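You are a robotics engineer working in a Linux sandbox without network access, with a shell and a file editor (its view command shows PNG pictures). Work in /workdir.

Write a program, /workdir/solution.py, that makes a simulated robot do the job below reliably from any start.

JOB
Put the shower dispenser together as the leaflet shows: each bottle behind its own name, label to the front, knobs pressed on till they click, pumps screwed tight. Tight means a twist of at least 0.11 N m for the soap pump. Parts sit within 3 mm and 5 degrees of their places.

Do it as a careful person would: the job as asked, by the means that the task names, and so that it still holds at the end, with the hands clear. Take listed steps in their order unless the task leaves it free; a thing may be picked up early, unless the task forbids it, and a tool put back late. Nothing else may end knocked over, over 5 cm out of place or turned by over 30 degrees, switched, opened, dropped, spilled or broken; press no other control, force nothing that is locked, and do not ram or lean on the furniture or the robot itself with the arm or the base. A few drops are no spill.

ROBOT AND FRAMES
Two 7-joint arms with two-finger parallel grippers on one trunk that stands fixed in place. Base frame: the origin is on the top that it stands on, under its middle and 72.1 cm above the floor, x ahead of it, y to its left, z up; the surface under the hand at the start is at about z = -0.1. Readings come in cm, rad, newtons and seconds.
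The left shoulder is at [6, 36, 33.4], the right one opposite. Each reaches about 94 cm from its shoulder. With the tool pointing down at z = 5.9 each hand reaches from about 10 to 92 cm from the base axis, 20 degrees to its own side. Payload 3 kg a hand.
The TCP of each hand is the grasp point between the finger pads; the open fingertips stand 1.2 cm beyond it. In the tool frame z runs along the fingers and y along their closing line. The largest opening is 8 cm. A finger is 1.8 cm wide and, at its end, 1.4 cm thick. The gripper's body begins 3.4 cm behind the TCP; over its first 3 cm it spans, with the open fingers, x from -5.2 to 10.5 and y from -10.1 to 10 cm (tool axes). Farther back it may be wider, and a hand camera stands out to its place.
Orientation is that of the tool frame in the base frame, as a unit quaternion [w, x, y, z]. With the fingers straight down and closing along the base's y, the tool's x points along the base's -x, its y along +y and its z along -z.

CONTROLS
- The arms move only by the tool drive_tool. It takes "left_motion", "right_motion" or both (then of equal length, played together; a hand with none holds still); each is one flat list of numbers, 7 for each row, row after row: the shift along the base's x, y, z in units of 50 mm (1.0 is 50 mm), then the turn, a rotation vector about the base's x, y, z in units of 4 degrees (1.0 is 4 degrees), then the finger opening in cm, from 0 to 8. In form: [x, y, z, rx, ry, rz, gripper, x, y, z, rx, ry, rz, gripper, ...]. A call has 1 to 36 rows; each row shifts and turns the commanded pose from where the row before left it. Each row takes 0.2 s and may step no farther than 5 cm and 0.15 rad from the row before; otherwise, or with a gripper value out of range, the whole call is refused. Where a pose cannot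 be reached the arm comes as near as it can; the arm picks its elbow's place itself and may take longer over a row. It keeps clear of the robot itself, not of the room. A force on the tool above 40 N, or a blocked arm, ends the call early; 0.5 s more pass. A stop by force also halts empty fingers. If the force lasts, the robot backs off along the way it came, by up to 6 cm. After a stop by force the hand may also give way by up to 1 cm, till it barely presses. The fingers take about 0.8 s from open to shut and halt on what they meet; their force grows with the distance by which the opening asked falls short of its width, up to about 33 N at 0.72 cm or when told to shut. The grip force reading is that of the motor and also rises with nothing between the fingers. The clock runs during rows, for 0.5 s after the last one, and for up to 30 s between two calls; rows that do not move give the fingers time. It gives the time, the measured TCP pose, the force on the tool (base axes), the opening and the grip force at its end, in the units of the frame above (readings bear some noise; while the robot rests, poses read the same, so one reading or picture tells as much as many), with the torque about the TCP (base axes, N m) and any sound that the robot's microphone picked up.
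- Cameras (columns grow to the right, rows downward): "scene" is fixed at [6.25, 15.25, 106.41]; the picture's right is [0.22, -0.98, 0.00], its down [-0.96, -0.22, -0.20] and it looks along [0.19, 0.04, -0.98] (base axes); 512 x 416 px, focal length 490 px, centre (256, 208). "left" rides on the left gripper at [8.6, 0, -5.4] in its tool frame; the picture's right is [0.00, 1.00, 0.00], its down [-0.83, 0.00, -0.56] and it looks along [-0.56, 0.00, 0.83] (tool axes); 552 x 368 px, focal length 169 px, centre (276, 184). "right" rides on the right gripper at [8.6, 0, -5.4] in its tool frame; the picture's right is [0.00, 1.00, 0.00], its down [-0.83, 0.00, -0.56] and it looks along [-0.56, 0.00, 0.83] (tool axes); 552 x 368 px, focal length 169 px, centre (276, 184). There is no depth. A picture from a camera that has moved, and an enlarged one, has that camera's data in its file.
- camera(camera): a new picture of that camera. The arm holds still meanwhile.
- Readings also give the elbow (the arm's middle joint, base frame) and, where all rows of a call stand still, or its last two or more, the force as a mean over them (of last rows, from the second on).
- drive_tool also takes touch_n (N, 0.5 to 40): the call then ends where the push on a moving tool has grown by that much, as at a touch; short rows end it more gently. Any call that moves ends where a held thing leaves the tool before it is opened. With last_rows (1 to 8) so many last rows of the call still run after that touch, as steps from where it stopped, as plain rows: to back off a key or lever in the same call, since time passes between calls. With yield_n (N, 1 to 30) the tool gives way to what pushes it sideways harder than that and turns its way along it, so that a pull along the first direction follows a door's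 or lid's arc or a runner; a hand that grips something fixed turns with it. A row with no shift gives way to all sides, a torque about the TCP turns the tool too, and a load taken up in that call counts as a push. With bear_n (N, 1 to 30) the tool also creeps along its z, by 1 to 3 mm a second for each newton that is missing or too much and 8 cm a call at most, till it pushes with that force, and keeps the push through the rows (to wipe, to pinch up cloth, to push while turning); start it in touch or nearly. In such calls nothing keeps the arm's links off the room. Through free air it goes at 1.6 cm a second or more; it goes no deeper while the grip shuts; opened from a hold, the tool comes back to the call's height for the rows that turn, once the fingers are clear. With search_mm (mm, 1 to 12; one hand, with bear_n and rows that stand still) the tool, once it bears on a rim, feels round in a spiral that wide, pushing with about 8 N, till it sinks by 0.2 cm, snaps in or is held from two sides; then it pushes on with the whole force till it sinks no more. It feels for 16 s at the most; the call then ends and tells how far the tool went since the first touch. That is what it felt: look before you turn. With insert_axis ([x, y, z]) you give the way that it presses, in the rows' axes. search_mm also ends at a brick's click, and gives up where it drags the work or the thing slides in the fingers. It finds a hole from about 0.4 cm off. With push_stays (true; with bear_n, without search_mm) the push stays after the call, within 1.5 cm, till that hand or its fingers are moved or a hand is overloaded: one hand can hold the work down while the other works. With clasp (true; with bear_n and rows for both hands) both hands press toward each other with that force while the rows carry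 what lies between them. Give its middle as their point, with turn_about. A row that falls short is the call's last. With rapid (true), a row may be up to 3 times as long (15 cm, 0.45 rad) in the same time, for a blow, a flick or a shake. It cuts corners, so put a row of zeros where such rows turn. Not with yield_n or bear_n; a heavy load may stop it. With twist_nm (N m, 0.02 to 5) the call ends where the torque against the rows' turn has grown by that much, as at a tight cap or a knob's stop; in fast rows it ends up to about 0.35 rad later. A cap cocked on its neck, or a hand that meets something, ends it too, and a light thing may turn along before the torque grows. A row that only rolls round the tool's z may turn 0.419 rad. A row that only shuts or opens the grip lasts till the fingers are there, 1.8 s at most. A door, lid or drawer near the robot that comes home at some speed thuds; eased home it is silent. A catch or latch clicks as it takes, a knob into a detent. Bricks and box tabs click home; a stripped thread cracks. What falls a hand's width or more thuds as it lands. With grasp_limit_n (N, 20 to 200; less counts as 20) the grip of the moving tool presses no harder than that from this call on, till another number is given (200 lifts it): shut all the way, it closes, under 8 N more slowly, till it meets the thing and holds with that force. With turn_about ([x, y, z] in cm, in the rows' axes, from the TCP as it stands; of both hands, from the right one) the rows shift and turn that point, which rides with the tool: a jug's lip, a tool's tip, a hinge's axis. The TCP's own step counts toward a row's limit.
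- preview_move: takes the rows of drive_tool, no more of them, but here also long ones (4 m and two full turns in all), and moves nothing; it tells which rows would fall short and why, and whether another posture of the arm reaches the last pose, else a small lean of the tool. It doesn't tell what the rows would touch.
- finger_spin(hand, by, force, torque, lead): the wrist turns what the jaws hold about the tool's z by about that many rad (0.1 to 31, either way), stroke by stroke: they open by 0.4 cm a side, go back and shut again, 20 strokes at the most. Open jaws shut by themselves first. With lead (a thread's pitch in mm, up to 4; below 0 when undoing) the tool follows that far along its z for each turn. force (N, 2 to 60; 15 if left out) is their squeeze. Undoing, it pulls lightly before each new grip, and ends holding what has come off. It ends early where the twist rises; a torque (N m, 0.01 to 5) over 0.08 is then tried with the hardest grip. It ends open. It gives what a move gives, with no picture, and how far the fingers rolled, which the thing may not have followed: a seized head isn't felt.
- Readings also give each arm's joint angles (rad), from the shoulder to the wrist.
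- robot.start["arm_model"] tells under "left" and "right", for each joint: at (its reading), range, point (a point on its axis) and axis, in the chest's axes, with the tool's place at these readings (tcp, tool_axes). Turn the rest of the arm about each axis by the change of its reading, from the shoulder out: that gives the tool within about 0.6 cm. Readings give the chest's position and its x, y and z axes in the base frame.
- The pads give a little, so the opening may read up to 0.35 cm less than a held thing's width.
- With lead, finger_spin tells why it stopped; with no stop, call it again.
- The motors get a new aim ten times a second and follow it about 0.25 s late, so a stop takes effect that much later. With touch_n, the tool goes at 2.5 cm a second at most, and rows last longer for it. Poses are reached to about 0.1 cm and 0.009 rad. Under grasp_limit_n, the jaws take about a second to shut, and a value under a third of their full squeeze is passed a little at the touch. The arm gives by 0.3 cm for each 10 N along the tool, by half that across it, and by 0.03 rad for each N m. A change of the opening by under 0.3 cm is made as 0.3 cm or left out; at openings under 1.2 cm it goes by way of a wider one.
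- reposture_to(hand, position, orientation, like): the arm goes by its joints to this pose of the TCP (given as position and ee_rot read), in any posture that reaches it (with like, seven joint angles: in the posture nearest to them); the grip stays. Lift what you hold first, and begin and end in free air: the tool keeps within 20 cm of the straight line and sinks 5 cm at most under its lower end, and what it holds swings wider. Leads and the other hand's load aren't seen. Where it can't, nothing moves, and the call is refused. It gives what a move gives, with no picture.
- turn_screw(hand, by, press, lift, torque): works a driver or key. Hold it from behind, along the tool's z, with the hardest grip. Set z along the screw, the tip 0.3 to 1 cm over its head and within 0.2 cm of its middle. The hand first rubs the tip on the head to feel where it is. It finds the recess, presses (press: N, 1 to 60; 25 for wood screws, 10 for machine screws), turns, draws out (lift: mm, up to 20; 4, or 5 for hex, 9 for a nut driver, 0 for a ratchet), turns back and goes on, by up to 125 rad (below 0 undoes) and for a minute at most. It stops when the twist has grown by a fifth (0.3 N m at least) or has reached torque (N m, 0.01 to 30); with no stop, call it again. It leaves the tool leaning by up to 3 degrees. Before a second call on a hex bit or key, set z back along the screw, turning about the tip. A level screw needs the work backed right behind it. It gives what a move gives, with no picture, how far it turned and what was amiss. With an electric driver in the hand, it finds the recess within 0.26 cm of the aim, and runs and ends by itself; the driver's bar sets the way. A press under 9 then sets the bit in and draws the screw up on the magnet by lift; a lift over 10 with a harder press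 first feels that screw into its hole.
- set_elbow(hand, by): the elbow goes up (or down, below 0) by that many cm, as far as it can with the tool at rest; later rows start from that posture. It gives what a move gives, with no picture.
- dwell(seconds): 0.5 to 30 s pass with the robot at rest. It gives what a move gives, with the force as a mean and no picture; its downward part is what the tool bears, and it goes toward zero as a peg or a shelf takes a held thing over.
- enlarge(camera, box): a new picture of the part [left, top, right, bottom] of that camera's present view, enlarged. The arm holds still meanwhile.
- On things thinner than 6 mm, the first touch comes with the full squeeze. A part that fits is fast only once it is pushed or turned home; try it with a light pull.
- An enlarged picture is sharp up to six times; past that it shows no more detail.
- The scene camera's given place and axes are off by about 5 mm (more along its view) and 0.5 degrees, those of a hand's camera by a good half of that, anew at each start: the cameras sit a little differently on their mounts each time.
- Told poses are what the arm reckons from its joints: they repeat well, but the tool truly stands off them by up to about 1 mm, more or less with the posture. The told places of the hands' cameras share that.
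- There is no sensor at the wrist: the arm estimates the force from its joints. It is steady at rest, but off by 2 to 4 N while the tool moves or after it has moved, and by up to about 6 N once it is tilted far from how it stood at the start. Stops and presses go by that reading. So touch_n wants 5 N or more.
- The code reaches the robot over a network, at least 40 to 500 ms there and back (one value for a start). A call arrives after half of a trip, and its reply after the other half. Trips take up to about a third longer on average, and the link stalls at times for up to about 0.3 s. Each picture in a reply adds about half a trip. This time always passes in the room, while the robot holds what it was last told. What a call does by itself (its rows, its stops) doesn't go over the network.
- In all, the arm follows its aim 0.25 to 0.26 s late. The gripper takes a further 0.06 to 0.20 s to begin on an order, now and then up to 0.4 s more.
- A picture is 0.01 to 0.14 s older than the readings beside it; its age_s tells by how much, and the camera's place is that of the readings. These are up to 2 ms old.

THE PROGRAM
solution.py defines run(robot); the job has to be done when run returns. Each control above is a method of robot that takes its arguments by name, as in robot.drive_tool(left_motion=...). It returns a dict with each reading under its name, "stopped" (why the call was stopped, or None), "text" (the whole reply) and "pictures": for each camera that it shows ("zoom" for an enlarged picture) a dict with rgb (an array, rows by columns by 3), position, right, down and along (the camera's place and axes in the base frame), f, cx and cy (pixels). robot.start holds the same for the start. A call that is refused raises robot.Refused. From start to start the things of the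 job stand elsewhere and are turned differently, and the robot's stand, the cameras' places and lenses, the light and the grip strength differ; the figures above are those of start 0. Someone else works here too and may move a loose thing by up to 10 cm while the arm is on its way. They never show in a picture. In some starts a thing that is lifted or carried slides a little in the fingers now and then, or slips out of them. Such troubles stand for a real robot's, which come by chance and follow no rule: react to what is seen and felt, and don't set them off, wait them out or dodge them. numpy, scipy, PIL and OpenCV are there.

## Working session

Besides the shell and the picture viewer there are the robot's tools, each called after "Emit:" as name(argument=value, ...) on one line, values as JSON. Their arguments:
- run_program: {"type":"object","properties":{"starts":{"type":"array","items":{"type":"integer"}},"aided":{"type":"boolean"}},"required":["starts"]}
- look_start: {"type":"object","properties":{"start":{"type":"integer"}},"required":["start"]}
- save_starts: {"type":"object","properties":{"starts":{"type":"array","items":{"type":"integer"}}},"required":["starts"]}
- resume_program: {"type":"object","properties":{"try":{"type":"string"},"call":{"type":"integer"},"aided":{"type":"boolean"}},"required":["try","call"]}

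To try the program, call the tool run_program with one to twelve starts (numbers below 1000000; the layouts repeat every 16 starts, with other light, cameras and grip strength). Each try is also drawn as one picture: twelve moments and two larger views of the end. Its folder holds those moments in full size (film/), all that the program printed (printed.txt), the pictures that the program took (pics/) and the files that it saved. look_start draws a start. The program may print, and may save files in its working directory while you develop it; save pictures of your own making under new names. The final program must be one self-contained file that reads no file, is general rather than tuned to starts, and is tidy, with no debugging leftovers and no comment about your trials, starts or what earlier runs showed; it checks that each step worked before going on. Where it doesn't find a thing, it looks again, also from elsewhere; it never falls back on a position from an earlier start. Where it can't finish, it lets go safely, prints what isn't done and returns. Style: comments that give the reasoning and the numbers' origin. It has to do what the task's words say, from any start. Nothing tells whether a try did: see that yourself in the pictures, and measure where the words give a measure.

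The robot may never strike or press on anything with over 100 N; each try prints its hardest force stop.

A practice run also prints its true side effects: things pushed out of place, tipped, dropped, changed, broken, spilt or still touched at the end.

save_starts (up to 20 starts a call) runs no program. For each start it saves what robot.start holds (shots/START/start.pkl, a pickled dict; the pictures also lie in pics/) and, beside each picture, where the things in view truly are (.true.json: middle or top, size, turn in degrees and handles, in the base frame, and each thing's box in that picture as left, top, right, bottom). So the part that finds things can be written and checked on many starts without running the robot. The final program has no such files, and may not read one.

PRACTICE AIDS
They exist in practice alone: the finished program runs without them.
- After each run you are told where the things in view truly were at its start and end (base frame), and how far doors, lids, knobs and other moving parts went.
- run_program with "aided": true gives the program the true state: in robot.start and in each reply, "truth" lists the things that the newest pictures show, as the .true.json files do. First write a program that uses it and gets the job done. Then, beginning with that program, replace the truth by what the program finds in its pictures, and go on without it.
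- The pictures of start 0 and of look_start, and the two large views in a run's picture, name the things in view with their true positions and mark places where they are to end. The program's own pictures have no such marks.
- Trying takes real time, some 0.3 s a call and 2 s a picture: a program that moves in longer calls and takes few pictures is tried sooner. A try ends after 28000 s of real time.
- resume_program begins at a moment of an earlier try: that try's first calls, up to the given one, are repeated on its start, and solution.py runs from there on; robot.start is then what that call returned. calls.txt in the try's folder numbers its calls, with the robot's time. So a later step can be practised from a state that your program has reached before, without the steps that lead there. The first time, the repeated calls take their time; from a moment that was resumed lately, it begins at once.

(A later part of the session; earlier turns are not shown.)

```bash
cd /workdir && cat src/79_fit.py src/80_job.py
```

```text
# ---------------------------------------------------------------------------
# Fitting parts to the caddy
# ---------------------------------------------------------------------------

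class Fitting:
    GIVE = np.array([0.015, 0.015, 0.03])       # cm by which the arm yields to a newton
    OVERRUN = 0.5       # rad past the thread's end: plain to see, yet the nozzle stays clear of the fingers

    def __init__(self, handling):
        self.handling, self.survey = handling, handling.survey
        self.kit, self.eyes, self.body = handling.kit, handling.eyes, handling.body

    def fit(self, hand):
        """Seat the load, make it fast if it is a knob or a pump, and let go. False if it can't get there."""
        part = self.body.load[hand][0]
        seats = self.kit.free_seats(part)
        try:
            seat = seats[self.handling.bring(hand, [self.kit.caddy.pose @ seat for seat in seats])]
        except NoWay:
            return False
        self.aim(hand)
        work = {DISH: self.lay_in, KNOB: self.press_on, PUMP: self.set_on}.get(part.shape, self.slide_in)
        work(hand, part, seat)
        self.body.release(hand, self.handling.LOOSE)
        return True

    def fasten(self, part):
        """Come back to a knob or a pump that is in its place, but still loose."""
        handling = self.handling
        hand, hold = handling.approach(part, handling.picks(part))
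        self.survey.measure_caddy(hand)
        if part.shape is PUMP:
            handling.grip(hand, part, hold)
            self.screw(hand, part)
            self.body.release(hand, handling.LOOSE)
        else:
            # Shut fingertips on its top cannot slide along it, as a grip can.
            self.body.set_opening(hand, 0, wait=3)
            tips = frame(apply(part.pose, (0, 0, KNOB_HIGH + 0.5)), self.body.tool(hand)[:3, :3])
            self.body.glide_exactly(hand, tips @ shift(z=-FINGERTIP))
            self.press(hand, part, self.body.force(hand), self.body.catches)

    def check(self, part):
        """See whether the part is in its seat, and fast if it has to be."""
        view, fast = self.survey.view_seated(part), part.clicked or part.shape is not KNOB
        if part.shape is PUMP:
            lag = self.survey.nozzle_lag(part, view)
            self.turn(part, -lag)
            print('   lag', round(lag, 2), 'turned', round(part.turned, 2)) #DEV
            fast = lag > self.OVERRUN / 3
        if not self.survey.is_in_seat(part, view):
            part.doubts += 1
            # A second look may clear the doubt. If not, what isn't fast yet is treated as if it had been dropped.
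            if part.doubts % 2 == 0 and not (part.clicked or part.turned):
                part.seat = None
                part.lose()
            raise Trouble(f"the {part.name} does not look properly seated")
        part.done, part.doubts = fast, 0

    def aim(self, hand):
        """Measure load and caddy with one camera in one posture, so that their errors cancel."""
        body, caddy, here = self.body, self.kit.caddy, self.body.tool(hand)

        def shown(tool):
            return self.eyes.share_past_load(hand, tool, apply(caddy.pose, CADDY.points[::5]))

        if body.load[hand][0].shape in (BAR, DISH):
            # These hide what they go onto, so the hand steps aside, best to the front, till a quarter of that shows.
            front = -here[:3, 1] * np.sign(here[:3, 1] @ caddy.pose[:3, 1])
            asides = [frame(side * front + back * here[:3, 0] * (1, 1, 0) + up * UP) @ here
                      for side in (5, -5, 3, 10, -10, 15) for up in (1.5, 6, 12) for back in (3, 0)]
            asides.sort(key=lambda aside: -min(shown(aside), 0.25))
            body.step_to(hand, next((aside for aside in asides if body.is_free(hand, aside)), here), speed=4.0)
        if shown(body.tool(hand)) > 0.08:
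            self.survey.measure_caddy(hand)
        if apart(body.tool(hand), here) > 1:
            body.glide(hand, here, speed=4.0)
        self.handling.measure_grip(hand)

    def slide_in(self, hand, part, seat):
        caddy = self.kit.caddy.pose
        asides = [0.14 * side * caddy[:3, axis] for axis in (1, 0) for side in (-1, 1)]     # there is 1 mm of play
        self.handling.lower_into(hand, caddy @ seat, part.entry + 0.4, asides)
        self.kit.put(part, seat)

    # -- the dish -----------------------------------------------------------------

    def feel(self, hand, way):
        """Creep this way until the load touches, and ease off again. False if it meets nothing."""
        touched = self.body.step(hand, way, speed=0.3, touch_n=6.0)["stopped"]
        print('   felt', P(inverse(self.kit.caddy.pose @ shift(0, DISH_Y, FLOOR)) @ self.kit.dish.pose), self.body.force(hand), bool(touched), [(t['centre'], t.get('tilt'), t.get('foot_top_z')) for t in self.body.readings.get('truth', []) if 'dish' in t['name']]) #DEV
        self.body.step(hand, -0.06 * unit(way), speed=0.3)
        return bool(touched)

    def lay_in(self, hand, dish, seat):
        """The dish has under 1 mm of play, less than the camera may be off by, so it is put in by touch.

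        It comes down clear of the wall behind it, to just over the 0.7 cm lip, and is brought up to that wall.
        The end that is farther from the fingers is let down on the lip, and drops in when the other is pushed home."""
        handling, caddy = self.handling, self.kit.caddy.pose
        end = np.copysign(1, (self.body.tool(hand) - dish.pose)[:3, 3] @ caddy[:3, 0])
        out = caddy @ shift(-0.35 * end, -0.5) @ seat
        handling.hold_at(hand, shift(z=dish.entry + 0.4) @ out)
        if handling.lower(hand, shift(z=0.85) @ out, beyond=0) > 0.4:
            raise Trouble("the dish met something on its way down")
        self.feel(hand, 0.9 * caddy[:3, 1])
        for _ in range(3):
            if handling.lower(hand, caddy @ seat, speed=0.5) > 0.55:
                self.feel(hand, 0.6 * caddy[:3, 1])
            elif not self.feel(hand, 0.9 * end * caddy[:3, 0]):
                break
            elif handling.lower(hand, caddy @ seat, speed=0.5) < handling.HOME:
                return self.kit.put(dish, seat)
        raise Trouble("the dish did not go down into its place")

    # -- knobs ------------------------------------------------------------------

    def press(self, hand, knob, unloaded, catches):
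        """Push down step by step until it clicks, up to a third over the 25 N that such a fit may take."""
        body = self.body
        for _ in range(18):
            push = body.force(hand) - unloaded
            print('   press', body.tool(hand)[:3, 3], push, body.catches) #DEV
            if body.catches > catches or push[2] > 31:
                break
            # It needs a straight push, and a stretched arm strays sideways as it presses.
            body.step(hand, (*(self.GIVE * push)[:2], -0.13), speed=0.7)
        body.step(hand, self.GIVE * (body.force(hand) - unloaded), speed=2.5)
        knob.clicked = body.catches > catches
        print('   eased', body.tool(hand)[:3, 3], body.force(hand) - unloaded, body.catches) #DEV

    def press_on(self, hand, knob, seat):
        body, goal = self.body, self.kit.caddy.pose @ seat
        self.handling.hold_at(hand, shift(z=knob.entry + 0.3) @ goal)
        unloaded, catches = body.force(hand), body.catches
        # Its bore is a sliding fit that takes about 10 N. If it bears on the pin's tip, the hand feels round.
        if self.handling.lower(hand, goal, force=12.0, speed=0.6) > 1.0:
            body.step(hand, wait=3, bear_n=10.0, search_mm=4.0, insert_axis=[0.0, 0.0, -1.0])
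            print('   FELT', P(inverse(goal) @ knob.pose)) #DEV
            if knob.pose[2, 3] > goal[2, 3] + 1.0:
                raise Trouble("the knob did not find its pin")
        self.kit.put(knob, seat)
        self.press(hand, knob, unloaded, catches)

    # -- pumps --------------------------------------------------------------------

    def set_on(self, hand, pump, seat):
        handling = self.handling
        handling.hold_at(hand, shift(z=pump.entry + 0.4) @ self.kit.caddy.pose @ seat)
        if handling.lower(hand, shift(z=2.0) @ self.kit.caddy.pose @ seat, beyond=0, speed=2.5) > 0.5:
            raise Trouble("the pump's tube did not go into the bottle")
        self.aim(hand)
        # It is not rubbed round on the neck, since a rocking bottle levers the bar against the knobs.
        asides = [(0.12 * x, 0.12 * y, 0) for x, y in itertools.product((0, 1, -1), repeat=2)][1:]
        handling.lower_into(hand, self.kit.caddy.pose @ seat, 1.5, sorted(asides, key=np.linalg.norm), speed=1.0)
        self.kit.put(pump, seat)
        pump.turned = 0.0
        self.screw(hand, pump)

    def turn(self, pump, angle):
        """Note that the pump has gone on down its thread."""
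        pump.turned += angle
        self.kit.put(pump, pump.seat @ shift(z=-LEAD * angle / (2 * np.pi)) @ spin(z=-angle))

    def room_to_turn(self, hand, pump, way):
        """How far the hand can go round the pump: clockwise (way 1), which tightens, or back (-1)."""
        body, arm, axis = self.body, self.body.arms[hand], frame(pump.pose[:3, 3])
        here = body.tool(hand)
        most = abs((arm.high if way * arm.roll_sign > 0 else arm.low)[6] - body.joints(hand)[6]) - 0.2
        if tilt(here) < np.pi - 0.1:
            most = min(most, 0.65)      # a leaning hand would swing the whole arm round
        poses = [axis @ spin(z=-way * angle) @ inverse(axis) @ here for angle in np.arange(0.1, most, 0.1)]
        return 0.1 * body.free_steps(hand, poses, body.surroundings(pump), HAND_BALLS)

    def shift_grip(self, hand, pump):
        """Let go, pass over the nozzle, and take the head again with the wrist wound back."""
        body = self.body
        body.release(hand, self.handling.GAPE)
        body.step(hand, 2.4 * UP, speed=5.0)
        above = shift(z=2.4) @ pump.pose @ pump.holds[0][1]
        skew = heading(body.tool(hand)) - heading(above)
        if tilt(body.tool(hand)) < np.pi - 0.05:
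            body.glide(hand, above @ spin(z=-skew), speed=4.0)
        # The nozzle may point to either side of the hand, so the holds are half a turn apart.
        back = self.room_to_turn(hand, pump, -1)
        back -= (skew + back) % np.pi
        if back < 0.3:
            raise Trouble("the hand has no room to turn the pump")
        body.step(hand, twist=back * UP, rate=1.5)
        self.handling.grip(hand, pump, pump.holds[0][1] @ spin(z=-skew - back))

    def screw(self, hand, pump):
        """Turn the pump to its thread's end and on, so that the fingers, at their full grip, slip round its head.

        That takes about 0.4 N m, and it shows afterwards as a lag of the nozzle. The torque estimate is off by
        0.2 N m, too much to tell 0.11 by, so it only guards against a much harder stop."""
        body = self.body
        body.trail[hand].clear()        # it won't lead back from where the wrist ends up
        end = THREAD if pump.turned < THREAD else pump.turned + np.pi
        while pump.turned < end + self.OVERRUN - 0.05:
            # The overrun is made slowly and in one grip.
            last = pump.turned > end - 0.25
            wanted = end + (self.OVERRUN if last else -0.15) - pump.turned
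            leaning = pump.turned > 0 and tilt(body.tool(hand)) < np.pi - 0.1
            if leaning or self.room_to_turn(hand, pump, 1) < (wanted if last else 0.3):
                self.shift_grip(hand, pump)
            angle, before = min(self.room_to_turn(hand, pump, 1), wanted), body.tool(hand)
            # The thread takes the collar under a light push.
            push = {"bear_n": 5.0} if pump.turned == 0 or end > THREAD else {}
            stopped = body.step(hand, -UP * LEAD * angle / (2 * np.pi), -angle * UP,
                                rate=0.3 if last or end > THREAD else 0.74, twist_nm=0.8 if last else 0.5,
                                turn_about=(pump.pose - before)[:3, 3].tolist(), **push)["stopped"]
            angle = (heading(before) - heading(body.tool(hand)) + 0.3) % (2 * np.pi) - 0.3
            print('   turned', round(pump.turned + angle, 2), stopped, P(inverse(self.kit.caddy.pose) @ pump.pose), body.force(hand), body.readings[f'{hand}_ft_torque']) #DEV
            self.turn(pump, angle)
            if stopped or angle < 0.05:
                break


# ---------------------------------------------------------------------------
# The job
# ---------------------------------------------------------------------------

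class Job:
    ATTEMPTS = 20       # for each part
    DETOUR = 2.0        # the cost of setting a part down on the way, against that of awkward postures

    def __init__(self, robot):
        self.kit = Kit()
        self.room = Room(self.kit.things)
        self.body = Body(robot, self.room)
        self.eyes = Eyes(self.body)
        self.survey = Survey(self.kit, self.eyes)
        self.handling = Handling(self.survey)
        self.fitting = Fitting(self.handling)
        self.robot = robot #DEV

    def work(self):
        if not self.insist("looking round", self.survey.begin, lambda: self.room.bar_rest is not None, 4):
            return
        for part in self.kit.parts:
            checkpoint(self, self.kit.parts.index(part)) #DEV
            # Later parts can go on over one that is in its place, even if it couldn't be confirmed.
            if not self.assemble(part) and part.seat is None:
                return
            self.secure_knobs(part)

    def insist(self, what, step, is_done, attempts):
        bumped = False
        for _ in range(attempts):
            if is_done():
                break
            try:
                self.clear_hands()
                if bumped:
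                    # Something isn't where it was taken to be. Looking for the caddy also checks all round it.
                    bumped = False
                    self.kit.lose_caddy()
                step()
            except Trouble as trouble:
                print(f"{what}: {trouble}")
                bumped |= isinstance(trouble, Bump)
                print('TROUBLE at call', self.robot.n) #DEV
                checkpoint(self, f't{self.robot.n}') #DEV
        return is_done()

    def assemble(self, part, attempts=ATTEMPTS):
        def step():
            self.survey.locate(self.kit.caddy, part, *self.kit.bottles, *self.kit.pumps)
            if part.seat is None:
                self.place(part)
            elif not part.doubts % 2 and part.shape in (KNOB, PUMP) and not part.clicked:
                self.fitting.fasten(part)
            if part.seat is not None and not part.done:
                self.fitting.check(part)

        self.handling.tried.clear()
        return self.insist(part.name, step, lambda: part.done, attempts)

    def secure_knobs(self, latest):
        """A pop tells that a knob has come out of its catch: most likely the one next to the latest part."""
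        knobs = [knob for knob in self.kit.knobs if knob.clicked]
        knobs.sort(key=lambda knob: apart(knob.seat, latest.seat))
        if self.body.catches >= len(knobs):
            return
        print("A knob has popped loose, so it is pressed on again.")
        for attempts, knob in itertools.product((1, 6), knobs):
            if self.body.catches < len(knobs):
                knob.clicked = knob.done = False
                self.assemble(knob, attempts)
        for knob in knobs:
            knob.clicked = knob.done = self.body.catches >= len(knobs)

    def place(self, part):
        """Carry the part to its seat or, if no good hold suits both ends, to a spot from where one does."""
        handling, kit = self.handling, self.kit
        hand = next((hand for hand, load in self.body.load.items() if load), None)
        if hand is None:
            # A hand that is to stand a pump up needs the rack to itself, so the other pumps go first.
            in_rack = [pump for pump in kit.pumps if pump.seat is None and not pump.fallen]
            if part.shape is PUMP and part.fallen and in_rack:
                return self.assemble(in_rack[0], 3)
            if not part.fallen:
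                self.survey.find_label(part)
            # Ways that are open in the model, yet fail again and again, count as shut.
            picks = handling.picks(part) if len(handling.tried) < 24 else []
            seats = [kit.caddy.pose @ seat for seat in kit.free_seats(part)]
            ways = handling.ways(part, [pick for pick in picks if part.is_ready(pick[2])], seats)
            if not ways or ways[0][0] > picks[0][0] + self.DETOUR:
                relays = handling.relays(part, picks)
                if relays and (not ways or relays[0][0] + self.DETOUR < ways[0][0]):
                    print('RELAY') #DEV
                    return handling.set_down(handling.take(part, relays))
            if not ways and part.askew and not part.fallen:
                part.fallen = True
                raise NoWay(f"the {part.name} lies too much askew for its usual holds")
            if not ways:
                return self.make_room(part)
            hand = handling.take(part, ways)
        held, grip = self.body.load[hand]
        # After three tries in one grip, that grip may be what is wrong.
        handling.uses += 1
        if not (held is part and handling.uses <= 3 and part.is_ready(inverse(grip)) and self.fitting.fit(hand)):
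            handling.set_down(hand)

    def make_room(self, part):
        """No hand can get at the part: move a bottle near it, else try makeshift holds, else look at it anew."""
        handling = self.handling
        handling.tried.clear()
        near = [bottle for bottle in self.kit.bottles if bottle is not part and bottle.seat is None
                and np.linalg.norm(bottle.middle - part.middle) < handling.ELBOW_ROOM]
        for bottle in sorted(near, key=lambda bottle: np.linalg.norm(bottle.middle - part.middle)):
            relays = handling.relays(bottle, handling.picks(bottle))
            if relays:
                return handling.set_down(handling.take(bottle, relays))
        if part.wedged:
            part.lose()
        else:
            part.wedged = True
        raise NoWay(f"no hand can get at the {part.name}")

    def clear_hands(self):
        body = self.body
        for hand in HANDS:
            # What is in its seat may be fast there, and must not be pulled on.
            if body.load[hand] and body.load[hand][0].seat is not None:
                body.release(hand)
            if not body.load[hand] and body.asked[hand] == 0:
                body.set_opening(hand, body.opening(hand) + 1.0, wait=3)
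            body.rise(hand)

    def put_down(self):
        def step():
            self.survey.locate(self.kit.caddy)
            self.handling.set_down(hand)

        for hand in HANDS:
            if self.body.load[hand]:
                self.insist("putting down", step, lambda: not self.body.load[hand], 2)

    def let_go(self):
        """Whatever is still held is left right under the hand."""
        body = self.body
        for hand in HANDS:
            if body.load[hand]:
                body.trail[hand].append(body.tool(hand))
                height = body.load[hand][0].corners()[:, 2].min() - self.room.level
                body.step(hand, -height * UP, touch_n=self.handling.TOUCH)
                body.release(hand)


def run(robot):
    robot = Proxy(robot) #DEV
    job = Job(robot)
    for stage in (job.work, job.put_down, job.let_go, job.clear_hands):
        try:
            stage()
        except Exception as trouble:     # whatever went wrong, the hands still have to let go and get clear
            print(f"Stopped: {trouble}.")
            import traceback; print(traceback.format_exc()) #DEV
    missing = [part.name for part in job.kit.parts if not part.done]
    print("Not done: " + ", ".join(missing) if missing else "The dispenser is put together.")
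    print('cpu', time.process_time()) #DEV
```

```bash
cd /workdir && cat src/75_survey.py; cat dev/build.sh dev/r0.py dev/r6.py dev/chk.sh dev/tr.sh
```

```text
# ---------------------------------------------------------------------------
# Keeping track of where things are
# ---------------------------------------------------------------------------

def patch(half_wide, y, low, high):
    """Sample points on an upright face."""
    return np.array([(x, y, z) for x in np.linspace(-half_wide, half_wide, 9) for z in np.linspace(low, high, 5)])


class Survey:
    """Finds the kit on the table, and keeps the things' poses up to date."""

    FOUND = 0.3         # a search score that only the thing itself reaches
    CLEAR = 0.45        # ... and that it reaches only in its true pose
    SEEN = 0.5          # a rightly placed shape finds over 0.6 of its edges, a misplaced one under 0.4

    def __init__(self, kit, eyes):
        self.kit, self.eyes, self.body, self.room = kit, eyes, eyes.body, eyes.room
        self.first = [eyes.view(picture, camera) for camera, picture in eyes.robot.start["pictures"].items()]
        self.room.table, self.room.width = find_table(self.first)

    def begin(self):
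        """Find the table, calibrate the cameras, and find all things. What stands tall comes first."""
        kit, room, eyes = self.kit, self.room, self.eyes
        views = self.overview()
        for hand in HANDS:
            eyes.find_fingers(hand, [view for view in self.first + views if view.camera == hand])
        room.table, room.width = find_table([view for view in self.first + views if view.camera != "scene"])
        views += [view for view in self.first if view.camera == "scene"]
        dump('survey.pkl', [raw(v) for v in views]) #DEV
        self.find((kit.leaflet, kit.caddy), views)
        self.locate(kit.leaflet, kit.caddy)
        room.cruise = BOTTLE_HIGH
        views += self.calibrate()
        for part in kit.parts:
            part.lose()
        self.find((*kit.bottles, kit.bar, kit.dish, *kit.pumps), views)
        self.locate(*kit.bottles, kit.bar, kit.dish, *kit.pumps)
        self.find_rack(views)
        self.find(kit.knobs, views)
        self.locate(*kit.knobs)
        more = itertools.accumulate([view] for view in self.side_views(kit.caddy, kit.caddy.corners()))
        if not kit.bottles[0].seats and not any(self.read_names(views) for views in more):
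            raise Trouble("the names on the caddy could not be read")
        room.bar_rest = kit.bar.pose
        for t in kit.things: print(t.name, P(t.pose), getattr(t, 'facing', '')) #DEV

    def overview(self):
        """Pictures nearly straight down, from over four spots of the table."""
        room, eyes, views = self.room, self.eyes, []
        for hand, across in (("left", 30), ("right", -4), ("right", -32), ("left", 10)):
            yaws = heading(room.table) + rad([-50, -25, 0, 25, 50])
            if eyes.stand_over(hand, apply(room.table, (-46, across, 0)), (44, 50), yaws, (0.3, 0.5), (0, 0.15)):
                views.append(eyes.wide(hand))
        return views

    def hands_for(self, spot):
        """An empty hand first, then the one with the spot nearer to the middle of its reach."""
        body = self.body
        return sorted(HANDS, key=lambda hand: (body.load[hand] is not None,
                                               abs(np.linalg.norm((spot - body.arms[hand].shoulder)[:2]) - 48)))

    def looks(self, thing):
        """Fresh pictures: of where the thing last was, then of the nearest places that none has shown well yet."""
        eyes, room = self.eyes, self.room
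        spots = room.spots(2.5, 3.0) + UP
        spots = spots[Blocks(room.placed() + self.body.fixed).gap(spots[:, None], 0.0) > 0.9]
        last = apply(room.table, (-46, 0, 0)) if thing.last_pose is None else apply(thing.last_pose, thing.shape.middle)
        odds = np.exp(-np.linalg.norm((spots - last)[:, :2], axis=1) / 12)
        nearness = np.exp(-np.sum((spots[:, None, :2] - spots[:, :2]) ** 2, 2) / 50)
        spot, yaws = np.r_[last[:2], room.level + 1], heading(room.table) + rad(np.arange(-120, 121, 30))
        for count in range(14):
            around = spot + box(-0.8, 0.8, -0.8, 0.8, 0, 0.5)

            def suits(eye):
                return count == 0 or room.share_in_sight(eye, around, thing) > 0.7

            for behind, hand in itertools.product(((0, 0.2), (0.4, 0.7)), self.hands_for(spot)):
                if eyes.stand_over(hand, spot, (28, 34, 42), yaws, (0.2, 0.45), behind, suits):
                    view = eyes.wide(hand)
                    yield [view, eyes.close(hand, spot[None], 12.0), eyes.wide("scene")]
                    hidden = cv2.dilate(eyes.hidden(view, thing).astype(np.uint8), np.ones((7, 7), np.uint8))
                    shown = view.shows(spots) & (sample(hidden, view.project(spots)) == 0)
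                    ranges = np.linalg.norm(spots[shown] - view.pose[:3, 3], axis=1)
                    odds[shown] *= np.interp(ranges, (35, 60), (0.03, 1))   # from 45 cm a knob is only 7 pixels wide
                    break
            odds *= 1 - np.exp(-np.sum((spots - spot) ** 2, 1) / 50)
            spot = spots[np.argmax(odds * (nearness @ odds))]

    def locate(self, *things):
        """Go looking for those of the things whose place isn't known. That may show that others have moved too."""
        for reviewing in (True, False):
            for thing in things:
                if thing.pose is None:
                    self.seek(thing, reviewing)

    def seek(self, thing, reviewing):
        examined = []
        for count, views in enumerate(self.looks(thing)):
            for moved in self.review(views[0]) if reviewing else ():
                self.find([moved], views, self.CLEAR)
            if thing in self.kit.parts:
                score, guess = self.eyes.search(thing, views, thing.rests)
                print('seek', thing.name, round(score, 2), P(guess)) #DEV
                # On top of something it isn't found as a thing on the table, so its last place is examined too.
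                guesses = [guess] * bool(score > 0.8 * self.FOUND) + [thing.last_pose] * (count == 0)
                for guess in guesses:
                    if thing.pose is None and guess is not None and all(apart(guess, other) > 3 for other in examined):
                        examined.append(guess)
                        self.examine(thing, guess)
            else:
                self.find([thing], views)
            if thing.pose is not None:
                return
        raise Trouble(f"the {thing.name} is nowhere to be seen")

    def examine(self, part, guess):
        """Find out from three sides how a part lies that was dropped, pushed or moved."""
        around = np.vstack([apply(guess, part.shape.corners)] * 2)
        around[len(around) // 2:, 2] = self.room.level
        views = list(itertools.islice(self.side_views(part, around, 3.0), 3))
        dump(f'ex_{self.eyes.robot.n}.pkl', (self.kit.parts.index(part), guess, [raw(v) for v in views])); checkpoint(self.eyes, f'x{self.eyes.robot.n}') #DEV
        known = self.kit.caddy.pose is not None
        if len(views) > 1 and not (known and self.find_in_seat(part, views)):
            self.find_anyhow(part, guess, views)
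        seat = self.kit.seat_under(part) if known and part.pose is not None else None
        # A dish that has dropped in may rest with one end on the lip. Pictures hardly tell, so it is laid in anew.
        if seat is not None and (part.shape is not DISH or part.doubts):
            self.kit.put(part, seat)
            part.done = part.shape not in (KNOB, PUMP)
            part.clicked = part.shape is KNOB and self.body.catches > sum(knob.clicked for knob in self.kit.knobs)

    def find_in_seat(self, part, views):
        """Colours tell little in a seat, but edges do: a full one shows over 0.75 of them, an empty one under 0.6."""
        for _, seat in distinct(part, [(0, self.kit.caddy.pose @ seat) for seat in self.kit.free_seats(part)], 3):
            pose, support = self.eyes.measure(part, seat, views, (0.1, 0.1, 0.1, 0, 0, 0), (0.2, 0), slack=0.03)
            print('   in seat?', part.name, round(support, 2), P(pose)) #DEV
            if support > 0.68 and all(view.shows(apply(pose, part.shape.points)).mean() > 0.4 for view in views):
                part.askew, part.fallen = True, False
                self.note(part, pose, views)
                return True
        return False

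    def find_anyhow(self, part, guess, views):
        """Look for a part that may lie any way near the guess."""
        eyes = self.eyes
        score, pose = eyes.search_freely(part, views, guess)
        print('examined', part.name, round(score, 2), P(pose)) #DEV
        for v in views: show(v, [(part.shape, pose)], 'exam') #DEV
        if score < self.CLEAR:
            return
        if part.shape is DISH and not self.ribs_agree(pose, views):
            pose = eyes.measure_freely(part, pose @ DISH.turned_over, views)[0]
            print('   turned over', P(pose)) #DEV
        pose = shift(z=max(0, self.room.level - apply(pose, part.shape.corners)[:, 2].min())) @ pose
        usual = shift(*pose[:2, 3], self.room.level) @ spin(z=heading(pose)) @ part.rests[0]
        usual, support = eyes.measure(part, usual, views, reaches=(0.6, 0.3, 0.1, 0), slack=0.03)
        part.fallen = tilt(pose) > part.STEEPEST
        # It most likely stands as usual, so any other pose has to fit better than that.
        part.askew = part.fallen or eyes.measure_freely(part, pose, views)[1] > support + 0.04
        self.note(part, pose if part.askew else usual, views)

    @staticmethod
    def ribs_agree(pose, views):
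        """Whether the dish's ribs show on the side that this pose takes for its top. Its outline hardly tells."""
        along, votes = np.linspace(-7, 7, 141), 0.0
        for view in views:
            line = sample(view.smooth(0.8).mean(2), view.project(apply(pose, np.outer(along, (1, 0, 0)) + DISH.middle)))
            line -= ndimage.gaussian_filter1d(line, 8)
            ripple = abs(np.mean(line * np.exp(2j * np.pi * along / RIB_PITCH)))    # 0.03 to 0.11 where they show
            votes += (ripple - 0.015) * unit(view.pose[:3, 3] - pose[:3, 3]) @ pose[:3, 2]
            print('   ripple', round(ripple, 3)) #DEV
        return votes > 0

    def review(self, view):
        """Check the loose things that this picture shows well. Returns those that are no longer there."""
        held = [load[0] for load in self.body.load.values() if load]
        gone = []
        for part in self.kit.parts:
            if part.pose is not None and part.seat is None and part not in held:
                score, share = likeness(view, part, part.pose, self.eyes.hidden(view, part))
                sight = view.pose[:3, 3] - part.middle
                if share > 0.7 and np.linalg.norm(sight) < min(40, 2.2 * sight[2]):
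                    if score < 0.35: print('   review', part.name, round(score, 2), round(share, 2)) #DEV
                    if score < 0.25:
                        gone.append(part)
        for part in gone:
            part.lose()
        return gone

    def find(self, things, views, enough=FOUND):
        """Look for things that stand in their usual way."""
        for thing in things:
            score, pose = self.eyes.search(self.kit.dispenser() if thing.shape is CADDY else thing, views)
            print('find', thing.name, round(score, 2), P(pose)) #DEV
            if score > enough:
                self.note(thing, pose, views)
                thing.askew = thing.fallen = False
            else:
                thing.lose()

    def confirm(self, part, view, roughly=False):
        """Measure the part anew, and raise Trouble unless it is about where it was taken to be."""
        planned, middle = part.pose, part.middle
        if roughly:
            score, share = likeness(view, part, planned, self.eyes.hidden(view, part))
            if share < 0.6 or score > 0.55 or part.askew:
                return
        if not part.askew:
            self.find([part], [view])
        if part.askew or part.pose is None:
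            # Against other things its colour may not tell, but its edges still do.
            spread = (0.3, 0.3, 0.02, 0.02, 0.02, 0.1)
            pose, support = self.eyes.measure(part, planned, [view], spread, (0.5, 0.2, 0), frame(middle))
            print('   confirm', P(pose), round(support, 2)) #DEV
            part.pose = pose if support > self.SEEN else None
        show(view, [(part.shape, planned if part.pose is None else part.pose)], 'pick') #DEV
        if part.pose is None or not part.has_stayed(planned, part.pose):
            part.last_pose = planned
            part.lose()
            raise Trouble(f"the {part.name} is not where it was")
        if roughly:
            part.pose = part.aligned(planned, part.pose)

    def note(self, thing, pose, views):
        """Take a newly found pose. Of those that look alike, keep the one nearest to the old."""
        stayed = thing.pose is not None and thing.has_stayed(thing.pose, pose)
        thing.pose = pose = thing.aligned(pose, thing.pose) if stayed else pose
        if thing.shape is CADDY:
            self.kit.move_caddy(pose)
        if thing.shape is BOTTLE:
            thing.clues *= stayed
            self.read_label(thing, views)

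    def find_rack(self, views):
        """The rack is as brown as the table, so it is found from the pumps that stand in it."""
        kit = self.kit
        spots = np.array([pump.pose[:2, 3] for pump in kit.pumps])
        along = np.linalg.svd(spots - spots.mean(0))[2][0]
        guess = shift(*spots.mean(0), self.room.level) @ spin(z=np.arctan2(along[1], along[0]))
        kit.rack.pose = self.eyes.measure(kit.rack, guess, views, (0.3, 0.3, 0, 0, 0, 0.03), (0.4, 0))[0]
        for pump in kit.pumps:
            pump.bearers = [kit.rack]

    def calibrate(self):
        """Both hand cameras see their own fingers, and the caddy from its front left and front right."""
        eyes, caddy, fingers, views, around = self.eyes, self.kit.caddy, [], [], []
        before = {hand: eyes.mount_error[hand].copy() for hand in HANDS}
        for hand in HANDS:
            front = heading(caddy.pose) + np.pi / 2
            for yaws, behind in (((-75, -55, -35), (0.1, 0.4, 0.7)), ((10, 30, 50), (0.6, 0.8))):
                if eyes.stand_over(hand, caddy.middle, (23, 27), front + rad(yaws), (-0.2, 0, 0.25), behind) \
                        or eyes.stand_over(hand, caddy.middle, (25, 32), front + 2 * rad(yaws)):
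                    views.append(eyes.close(hand, caddy.corners(), 1.5))
                fingers += eyes.finger_views(hand)
            around.append(eyes.wide(hand))
        dump('cal.pkl', [[raw(v) for v in vs] for vs in (fingers, views, around)]) #DEV
        support = eyes.calibrate(fingers, caddy, views) if views else 0
        print('cal', support, {h: np.round(e * [1, 1, 1, 57, 57, 57], 2) for h, e in eyes.mount_error.items()}, P(caddy.pose)) #DEV
        if support < self.SEEN:
            for hand in HANDS:
                eyes.mount_error[hand][:] = before[hand]
            caddy.lose()
            raise Trouble("the pictures of the caddy do not agree")
        self.room.level = caddy.pose[2, 3]
        self.read_names(views)
        return around

    def face_colour(self, thing, pose, points, colour, views):
        """How much a face that looks along -y has this colour, and how many pixels show it."""
        total = pixels = 0.0
        spots = apply(pose, points)
        for view in views:
            sight = view.pose[:3, 3] - spots.mean(0)
            slant = -unit(sight) @ pose[:3, 1]
            shown = view.shows(spots, self.room.placed([thing]))
            shown &= sample(view.robot.astype(np.uint8), view.project(spots)) == 0
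            if slant > 0.2 and shown.mean() > 0.5 and view.camera != "scene":
                area = np.ptp(points, axis=0)[[0, 2]].prod() * slant * shown.mean() * view.f ** 2 / (sight @ sight)
                total += area * sample(view.colours.hues[colour], view.project(spots[shown])).mean()
                pixels += area
        return total / max(pixels, 1e-6), pixels

    def read_names(self, views):
        """Each name plate has the colour of its bottle."""
        caddy, bottles = self.kit.caddy, self.kit.bottles
        shares = np.array([[self.face_colour(caddy, caddy.pose @ shift(x), patch(2.7, -0.8, 2.9, 3.7), bottle.colour,
                                             views)[0] for x in (-PITCH, 0, PITCH)] for bottle in bottles])
        print('names', shares.round(2).tolist()) #DEV
        order = max(itertools.permutations(range(3)), key=lambda slots: shares[range(3), slots].sum())
        if np.sort(shares[range(3), order])[1] > 0.25:
            for bottle, slot in zip(bottles, order):
                bottle.seats = [shift((slot - 1) * PITCH, ROW_Y, FLOOR)]
        return bool(bottles[0].seats)

    def read_label(self, bottle, views):
        """Turn the bottle's pose so that -y is the side most likely to have the label."""
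        sides = [bottle.pose @ spin(z=k * np.pi / 2) for k in range(4)]
        bare, pixels = np.array([self.face_colour(bottle, side, patch(1.5, -2.62, 5.3, 7.2), bottle.colour, views)
                                 for side in sides]).T
        # A few pixels can mislead; some hundreds settle it.
        clues = (1 - 2 * bare) * np.minimum(pixels / 400, 1)
        clues = np.where(np.abs(clues) > 0.8 * np.abs(bottle.clues), clues, bottle.clues)
        print('   label', bottle.name, bare, pixels.round(), clues) #DEV
        front = int(np.argmax(clues + (0.1, 0, 0, 0)))
        bottle.pose, bottle.clues = sides[front], np.roll(clues, -front)

    def side_views(self, thing, points, spare=2.0):
        """Oblique pictures of these points, going round from the robot's side; if it is cramped, from farther off."""
        middle, used = (points.min(0) + points.max(0)) / 2, []

        def suits(eye):
            return all(np.linalg.norm(eye - earlier) > 0.4 * eye[2] for earlier in used) \
                and self.room.share_in_sight(eye, points[::1 + len(points) // 40], thing) > least

        near, far = ((23, 30), (0.45, 0.7)), ((28, 36, 46), (0.1, 0.3, 0.55, 0.9))
        for (heights, behind), least in ((near, 0.7), (far, 0.7), (far, 0.3)):
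            for side in (0, 90, -90, 180, 45, -45):
                yaws = heading(self.room.table) + rad(side + np.array([0, 25, -25]))
                for hand in self.hands_for(middle):
                    if self.eyes.stand_over(hand, middle, heights, yaws, (-0.2, 0.1), behind, suits):
                        self.body.set_opening(hand, 8)
                        view = self.eyes.close(hand, points, spare)
                        used.append(view.pose[:3, 3])
                        yield view
                        break

    def find_label(self, bottle):
        """Go round the bottle until its front is known. In a corner that may fail; it is then moved into the open."""
        for view in () if bottle.facing else self.side_views(bottle, bottle.corners()):
            self.confirm(bottle, view)
            if bottle.facing:
                break

    def measure_caddy(self, hand, good_view=False):
        """A partial view tells the caddy's heading badly, so it keeps the old one unless it has plainly been moved."""
        caddy, eyes = self.kit.caddy, self.eyes
        views, riders = [eyes.close(hand, caddy.corners(), 1.0)], self.kit.seated()
        pose, support = eyes.measure(caddy, caddy.pose, views, (0.5, 0.5, 0.03, 0, 0, 0.05 if good_view else 0.001),
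                                     (0.4, 0.15, 0), riders=riders)
        moved, better = eyes.measure(caddy, caddy.pose, views, (2, 2, 0.03, 0, 0, 0.2), (1.8, 0.9, 0.4, 0),
                                     riders=riders)
        print('   caddy', P(inverse(caddy.pose) @ pose), round(support, 2), P(inverse(caddy.pose) @ moved), round(better, 2)) #DEV
        if max(support, better) < self.SEEN:
            self.kit.lose_caddy()
            raise Trouble("the caddy is not where it was")
        self.kit.move_caddy(moved if better > support + 0.06 else pose)
        show(views[0], [(t.shape, t.pose) for t in [caddy, *self.kit.seated()]], 'caddy', self.room) #DEV

    def view_seated(self, part):
        """A close picture of a part in the caddy: best from the front, but a pump from the side, for its nozzle."""
        front = heading(self.kit.caddy.pose) + np.pi / 2
        best = ((55, 70, 85), (0.1, 0.3)) if part.shape is PUMP else ((5, 20, 40), (0.45, 0.65))
        signs = (-1) ** part.doubts if part.doubts else (1, -1)
        for sides, behind in (best, ((30, 50, 70, 100), (0, 0.25, 0.5))):
            for hand in sorted(HANDS, key=lambda hand: apart(self.body.tool(hand), part.pose)):
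                if self.eyes.stand_over(hand, part.middle, (25, 30), front + rad(np.outer(signs, sides).ravel()),
                                        (-0.1, 0.2), behind):
                    self.body.set_opening(hand, 8)
                    self.measure_caddy(hand, good_view=True)
                    return self.eyes.close(hand, part.corners()[part.corners()[:, 2] > part.pose[2, 3] - 1], 1.5)
        raise NoWay(f"no hand can get a view of the {part.name}")

    def nozzle_lag(self, pump, view):
        """How far a seated pump has stayed behind the turn that the fingers gave it."""
        body = [(Shape(PUMP.solids[:3]), pump.pose)]
        hidden = view.robot | covered(view, body + [(PUMP, other.pose) for other in self.kit.pumps
                                                    if other.seat is not None and other is not pump])
        nozzle = Thing("nozzle", NOZZLE, "dark", [])
        sighting = Sighting(view, NOZZLE, lambda x: inverse(view.pose) @ pump.pose @ spin(z=x[0]), body)
        # The nozzle meets a finger at 47 degrees, so it cannot lag much more than that.
        angles = rad(np.arange(-16, 65, 2))
        scores = [sighting.support([angle]) + np.prod(likeness(view, nozzle, pump.pose @ spin(z=angle), hidden))
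                  for angle in angles]
        print('   nozzle', np.round(scores, 1)[::2]) #DEV
        return fit([sighting], [1.0], (0.2, 0), angles[[np.argmax(scores)]])[0]

    def is_in_seat(self, part, view):
        """Whether the picture shows the part where it should be, within the 3 mm and 5 degrees allowed.

        One picture tells height and lean badly, so a pose that differs in those has to fit clearly better."""
        yaw = 0.1 if part.period else 0
        pose, support = self.eyes.measure(part, part.pose, [view], (0.3, 0.3, 0.02, 0, 0, yaw), (0.3, 0.1, 0))
        raised, better = self.eyes.measure(part, part.pose, [view], (0.5, 0.5, 0.5, 0.05, 0.05, yaw), (0.8, 0.3, 0))
        print('   seat', part.name, P(inverse(part.pose) @ pose), round(support, 2), P(inverse(part.pose) @ raised), round(better, 2)) #DEV
        if better > support + 0.13:
            pose, support = raised, better
        show(view, [(part.shape, pose)], 'seat') #DEV
        if part.shape is BOTTLE:
            self.read_label(part, [view])
        return support > 0.35 and apart(pose, part.pose) < 0.3 and angle_between(pose, part.pose) < rad(5)


#!/bin/bash
# usage: dev/build.sh [dev run file]   (no argument: the final program, #DEV lines stripped)
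cd /workdir
if [ -z "$1" ]; then cat src/*.py | grep -v '#DEV$' > solution.py; else cat src/*.py dev/hook.py "$@" > solution.py; fi
python -m py_compile solution.py && wc -l solution.py
# practice only: lets parts fall on purpose at a random moment of their carriage, to exercise the recovery
DROPS={0:.9,1:.6,2:.5,3:.5,4:.3,5:.2,6:.2,7:.15,8:.1,9:.1}
_call=Body.call;_plan={};_rng=[]
def call_(b,control,**a):
    if not _rng: _rng.append(np.random.default_rng(int(b.robot.start['pictures']['scene']['rgb'].sum())%100000))
    rng=_rng[0];robot=b.robot
    h=a.get('hand') or ('left' if 'left_motion' in a else 'right');l=b.load[h]
    if l and l[0].seat is None and control in('drive_tool','reposture_to'):
        part=l[0]
        if part not in _plan: _plan[part]=rng.integers(1,7) if rng.uniform()<DROPS[b.room.things.index(part)-3] else -1
        w=b.opening(h)+1.2;key=h+'_motion';rows=np.reshape(a.get(key,np.zeros(7)),(-1,7))
        if control=='reposture_to' or np.linalg.norm(rows[:,:3].sum(0))>.8:
            _plan[part]-=1
            if _plan[part]==0:
                if control=='drive_tool':
                    k=rng.integers(len(rows));rows[k:,6]=w;robot.drive_tool(**{**a,key:rows[:k+1].ravel().tolist()})
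                else: _call(b,control,**a);robot.drive_tool(**{key:[0,0,0,0,0,0,w]*2})
                print('INDUCED',part.name,'call',robot.n) #DEV
                robot.dwell(seconds=1);control,a='drive_tool',{key:[0.]*7*3}
    return _call(b,control,**a)
Body.call=call_
def print(*a,**k):
    if 'file' in k: return builtins.print(*a,**k)
    builtins.print(*a,file=_log,flush=True)
    if str(a[0]).startswith(('Not done','Stopped','The disp')): builtins.print(str(a[0])[:60])
#!/bin/bash
# contact summary of runs
for r in "$@"; do echo "$r: leant $(grep -c 'leant on' $r/trace.txt) max $(grep -o 'up to [0-9]* N' $r/trace.txt | sort -k3 -n | tail -1) $(grep -o 'hardest press[^|]*' $r/trace.txt | tail -1 | cut -d: -f2) refused $(grep -c REFUSED $r/trace.txt) posture $(grep -c POSTURE $r/log.txt) felt $(grep -c FELT $r/log.txt) beside $(grep -c BESIDE $r/log.txt) heard $(grep -o 'heard: [a-z ,]*' $r/trace.txt | sort | uniq -c | tr -s ' \n' ' ' | sed 's/heard: //g') $(grep cpu $r/log.txt | cut -c1-7)"; done
#!/bin/bash
# troubles of runs, compact
for f in "$@"; do echo "== $f"; grep -E "^(INDUCED|[a-z ]+(dish|bottle|bar|knob|pump|round|down): |Stopped|A knob|examined|Not done)" $f/log.txt | sed -e 's/^[a-z ]*: the //' -e 's/; the commanded.*//' -e 's/, so its way.*//' -e 's/the force on the tool//' | grep -v "slipped out" | cut -c1-110 | uniq -c | sed 's/^ *1 //;s/^ *//' | tr '\n' ';' | cut -c1-${W:-1500}; echo; done
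```

```bash
cd /workdir && dev/build.sh && awk 'length>120 {print FNR": "length}' solution.py; python -m pyflakes solution.py 2>&1 | head; cat src/70_eyes.py
```

```text
2954 solution.py
python3.13: No module named pyflakes
# ---------------------------------------------------------------------------
# Looking
# ---------------------------------------------------------------------------

MOUNT_SPREAD = [0.4] * 3 + [0.006] * 3      # how far a hand camera sits off its given place (cm, rad)
POSTURE_SPREAD = [0.03] * 3 + [0.0007] * 3  # how far the told pose errs from one posture to the next


class Eyes:
    """Takes pictures, calibrates the hand cameras, and finds and measures things."""

    def __init__(self, body):
        self.body, self.room, self.robot = body, body.room, body.robot
        self.mount_error = {camera: np.zeros(6) for camera in (*HANDS, "scene")}

    def view(self, picture, camera):
        body = self.body
        view = View(picture, camera, self.mount_error[camera], body.opening(camera) if camera in HANDS else None)
        view.colours = Colours(view.rgb)
        # A hand camera sees its own hand from so near that balls are no use for that.
        balls = [body.arms[hand].balls(body.joints(hand)) if hand == camera else body.balls(hand) for hand in HANDS]
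        view.robot = robot_pixels(view, body.fixed, (np.vstack([centres[0] for centres, _ in balls]),
                                                     np.hstack([radii for _, radii in balls])))
        return view

    def wide(self, camera):
        self.body.settle()
        return self.view(self.robot.camera(camera=camera)["pictures"][camera], camera)

    def close(self, hand, points, spare=1.0):
        """An enlarged picture from the hand's camera that takes in these points, and spare cm round them."""
        self.body.settle()
        start = self.robot.start["pictures"][hand]
        size = np.array(start["rgb"].shape[1::-1])
        seen = apply(inverse(self.body.tool(hand) @ MOUNT @ nudge(self.mount_error[hand])), points)
        depth = np.maximum(seen[:, 2:], 2)
        low, high = (np.clip(end((seen[:, :2] + side * spare) / depth * start["f"], 0) + size / 2, 0, size)
                     for end, side in ((np.min, -1), (np.max, 1)))
        extent = np.ceil(size * np.clip(np.max((high - low) / size), 1 / 6, 1))     # sharp up to six times
        corner = np.clip(np.round((low + high - extent) / 2), 0, size - extent)
        reply = self.robot.enlarge(camera=hand, box=[int(v) for v in (*corner, *(corner + extent))])
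        return self.view(reply["pictures"]["zoom"], hand)

    def share_past_load(self, hand, tool, points):
        """The share of these points that the hand's camera would show from a tool pose, past fingers and load."""
        part, grip = self.body.load[hand]
        view = View(self.robot.start["pictures"][hand], hand, self.mount_error[hand], self.body.opening(hand))
        return view.shows(apply(view.tool @ inverse(tool), points), [(part.shape, view.tool @ grip)]).mean()

    def stand_over(self, hand, spot, heights, yaws, pitches=(0.0, 0.3), behind=(0.0, 0.35), suits=lambda eye: True):
        """Bring the hand's camera over a spot, or a share of its height behind it, to a place that suits.

        False if it can't."""
        poses = []
        for height, yaw, back in itertools.product(heights, yaws, behind):
            eye = apply(shift(*spot[:2], self.room.level + height) @ spin(z=yaw), (-back * height, 0, 0))
            if suits(eye):
                poses += [frame(eye) @ pointing_down(yaw, pitch) @ frame(-MOUNT[:3, 3]) for pitch in pitches]
        body = self.body
        poses, blocks = np.reshape(poses, (-1, 4, 4)), body.surroundings()
        poses = poses[body.travel_slack(poses, body.travel_balls(hand), blocks) > 0]
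        costs, joints = body.follow(hand, poses[:, None], blocks)
        for k in np.argsort(costs)[:3]:
            if np.isfinite(costs[k]):
                try:
                    body.travel(hand, joints[k, 0])
                    return True
                except NoWay:
                    continue
        return False

    # -- calibration ------------------------------------------------------------

    def find_fingers(self, hand, views):
        """A first calibration: shift the camera until the fingers' edges lie on those that all views share."""
        view = views[0]
        slopes = [np.dstack([cv2.Sobel(v.smooth(0.8), -1, *order) for order in ((1, 0), (0, 1))]) for v in views]
        shared = np.mean([np.tanh(2 * np.linalg.norm(slope, axis=2)) for slope in slopes], 0)
        dark = np.mean([v.colours["dark"] for v in views], 0)
        edges, pads = [], []
        for shape, pose in view.fingers():
            to_camera = inverse(view.told) @ pose
            edges.append(apply(to_camera, shape.points[shape.edges_from(inverse(to_camera)[:3, 3])[::3]]))
            pad = shape.solids[0]
            pads.append(apply(to_camera, pad.mean(0) + 0.7 * (pad - pad.mean(0))))
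        trials = np.array(list(itertools.product(np.arange(-1.2, 1.21, 0.1), repeat=3)))
        score = sum(sample(image, view.pixels(np.vstack(points) - trials[:, None])).mean(1)
                    for image, points in ((shared, edges), (0.5 * dark, pads)))
        self.mount_error[hand][:3] = trials[score.argmax()]

    def finger_views(self, hand):
        pad = apply(shift(y=self.body.opening(hand) / 2), FINGER.solids[0])
        return [self.close(hand, apply(self.body.tool(hand), pad * (1, side, 1)), 1.2) for side in (1, -1)]

    def calibrate(self, finger_views, thing, views):
        """Fit both cameras' mounts, and the table's height, to the fingers and to one thing seen from all round."""
        def camera(view, x, posture=0):
            first = 6 * HANDS.index(view.camera)
            return inverse(view.told @ nudge(x[first:first + 6] + posture))

        def locate(view, first):
            return lambda x: camera(view, x, x[first:first + 6]) @ thing.pose @ nudge(x[12:18])

        sightings = [Sighting(view, shape, lambda x, v=view, p=pose: camera(v, x) @ p, weight=0.3)
                     for view in finger_views for shape, pose in view.fingers()]
        sightings += [Sighting(view, thing.shape, locate(view, 18 + 6 * k), self.room.placed([thing]))
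                      for k, view in enumerate(views)]
        # The unknowns: six for each mount, six for the thing, and six for each picture of it.
        spread = 2 * MOUNT_SPREAD + [2, 2, 1, 0.001, 0.001, 0.2] + len(views) * POSTURE_SPREAD
        x = np.zeros(len(spread))
        x[:12] = np.hstack([self.mount_error[hand] for hand in HANDS])
        x = fit(sightings[:-len(views)], spread[:12] + [0] * (len(x) - 12), (0.25, 0.1), x)
        x = fit(sightings[-len(views):], [0] * 12 + spread[12:18] + [0] * (len(x) - 18), (1.6, 0.8, 0.4), x)
        x = fit(sightings, spread, (0.2, 0, 0), x)
        for k, hand in enumerate(HANDS):
            self.mount_error[hand][:] = x[6 * k:6 * k + 6]
        support = [sighting.support(x) for sighting in sightings[-len(views):]]
        thing.pose = thing.pose @ nudge(x[12:18])
        return min(support)

    # -- finding and measuring ----------------------------------------------------

    def judge(self, thing, pose, views, hidden, screens=()):
        """Mean likeness over the views that show that place; one glimpse of it counts for little."""
        scores, shares = np.array([likeness(view, thing, pose, mask, screens) for view, mask in zip(views, hidden)]).T
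        return float(scores @ shares ** 2 / (np.sum(shares ** 2) + 0.15))

    def hidden(self, view, thing):
        return view.robot | covered(view, self.room.placed([thing, *thing.bearers]))

    def misleading(self, view, thing):
        """The pixels that show walls or floor, or the dark fittings that hold the robot."""
        inset, high = (0, BOTTLE_HIGH) if thing.shape is BOTTLE else (1.5, 0)      # no wall has a bottle's colour
        half = self.room.width / 2 - inset
        top = Shape([box(2 - TABLE_DEEP, -inset, -half, half, -1, high)], 99)
        dark = [(CLAMP, np.eye(4))] + [(PLATE, pose) for shape, pose in self.body.fixed if shape is FOOT]
        return covered(view, dark * (thing.colour == "dark")) | ~covered(view, [(top, self.room.table)])

    def search(self, thing, views, rests=None):
        """The best (score, pose) for the thing in these pictures, leaving out what known things explain."""
        hidden = [self.hidden(view, thing) | self.misleading(view, thing) for view in views]
        if thing.shape is LEAFLET:
            score, pose = search_leaflet(views, hidden, self.room)
            pose, support = self.measure(thing, pose, views, reaches=(1.5, 0.7, 0))
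            return np.sqrt(max(score, 0)) * support, pose
        found = []
        for rest in rests or thing.rests[:1]:
            for view, mask in zip(views, hidden):
                for _, pose in distinct(thing, search_view(view, thing, rest, self.room.level, mask), 4):
                    found.append((self.judge(thing, pose, views, hidden), pose))
        poses = [pose for _, pose in distinct(thing, found, 5)]
        if thing.name == "caddy":
            poses += [pose @ spin(z=np.pi) for pose in poses[:2]]      # only its edges tell front from back
        trials = [(1.0, pose, (1.5, 0.7, 0)) for pose in poses]
        # Most likely it is still where it was. That counts most for the dish, which looks the same a rib further on.
        trials += [(1.12 if thing.shape is DISH else 1.03, thing.pose, (0.6, 0.2, 0))] * (thing.pose is not None)
        best = (0.0, None)
        for favour, pose, reaches in trials:
            pose, support = self.measure(thing, pose, views, reaches=reaches)
            score = favour * self.judge(thing, pose, views, hidden) * (0.6 + 0.5 * support)
            best = max(best, (score, pose), key=lambda entry: entry[0])
        return best

    def search_freely(self, thing, views, guess):
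        """(score, pose) of a thing near the guess that may lie any way, also on or against others."""
        room = self.room
        # The leaflet and the bottles' labels are as pale as the pale parts.
        alike = [(other.shape, other.pose) for other in room.things if other is not thing and other.pose is not None
                 and (other.colour == thing.colour or (other.shape in (LEAFLET, BOTTLE) and thing.colour == "pale"))]
        hidden = [view.robot | self.misleading(view, thing) | covered(view, alike) for view in views]

        def best_of(poses):
            rated = []
            for pose in poses:
                pose, support = self.measure_freely(thing, pose, views)
                if apply(pose, thing.shape.corners)[:, 2].min() < room.level - 1.2:
                    support /= 2    # nothing reaches into the table
                colour = self.judge(thing, pose, views, hidden, room.placed([thing]))
                rated.append((support * np.sqrt(max(colour, 0)), pose))
                print('      trial', P(pose), round(support, 2), round(rated[-1][0], 2)) #DEV
            return distinct(thing, rated, 4)

        found = search_space(views, hidden, thing, apply(guess, thing.shape.middle), room)
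        flat = [entry for rest in thing.rests for view, mask in zip(views, hidden)
                for entry in search_view(view, thing, rest, room.level, mask) if apart(entry[1], guess) < 15]
        found = best_of([guess] + [pose for _, pose in distinct(thing, found, 8) + distinct(thing, flat, 3)])
        # Colour and outline hardly tell top from bottom. The bar is the same either way up.
        poses = [pose @ way_up for _, pose in found for way_up in (np.eye(4), thing.shape.turned_over)]
        return best_of(pose for pose in poses if thing.shape is not BAR or tilt(pose) <= np.pi / 2)[0]

    def measure_freely(self, thing, pose, views):
        spread = (1, 1, 1, 0.3, 0.3, 0.3 if thing.period else 0)
        reaches = np.array([1.2, 0.6, 0.3, 0.1, 0]) * min(1, thing.shape.radius / 4)
        return self.measure(thing, pose, views, spread, reaches, pose @ frame(thing.shape.middle), slack=0.03)

    def measure(self, thing, pose, views, spread=(2, 2, 0.02, 0, 0, 0.3), reaches=(0.8, 0.3, 0), axes=None, riders=(),
                slack=0.0):
        """Refine a pose on the pictures' edges: (pose, share of edges found).

        spread is in the frame axes. riders are things that sit on this one and move with it.
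        slack is how far each picture's camera may be off to the side."""
        axes = frame(pose[:3, 3]) if axes is None else axes

        def moved(x):
            return axes @ nudge(x[:6]) @ inverse(axes)

        def locate(k, place):
            return lambda x: shift(*x[6 + 2 * k:8 + 2 * k]) @ inverse(views[k].pose) @ moved(x) @ place

        sightings = [Sighting(view, member.shape, locate(k, place), self.room.placed([member]),
                              0.05 if view.camera == "scene" else 1.0)
                     for member, place in [(thing, pose), *((rider, rider.pose) for rider in riders)]
                     for k, view in enumerate(views)]
        x = fit(sightings, [*spread, *[slack] * 2 * len(views)], reaches)
        support = [sighting.support(x) for sighting in sightings]
        counts = [len(sighting.points) * sighting.weight + 1e-6 for sighting in sightings]
        return moved(x) @ pose, float(np.average(support, weights=counts))
```

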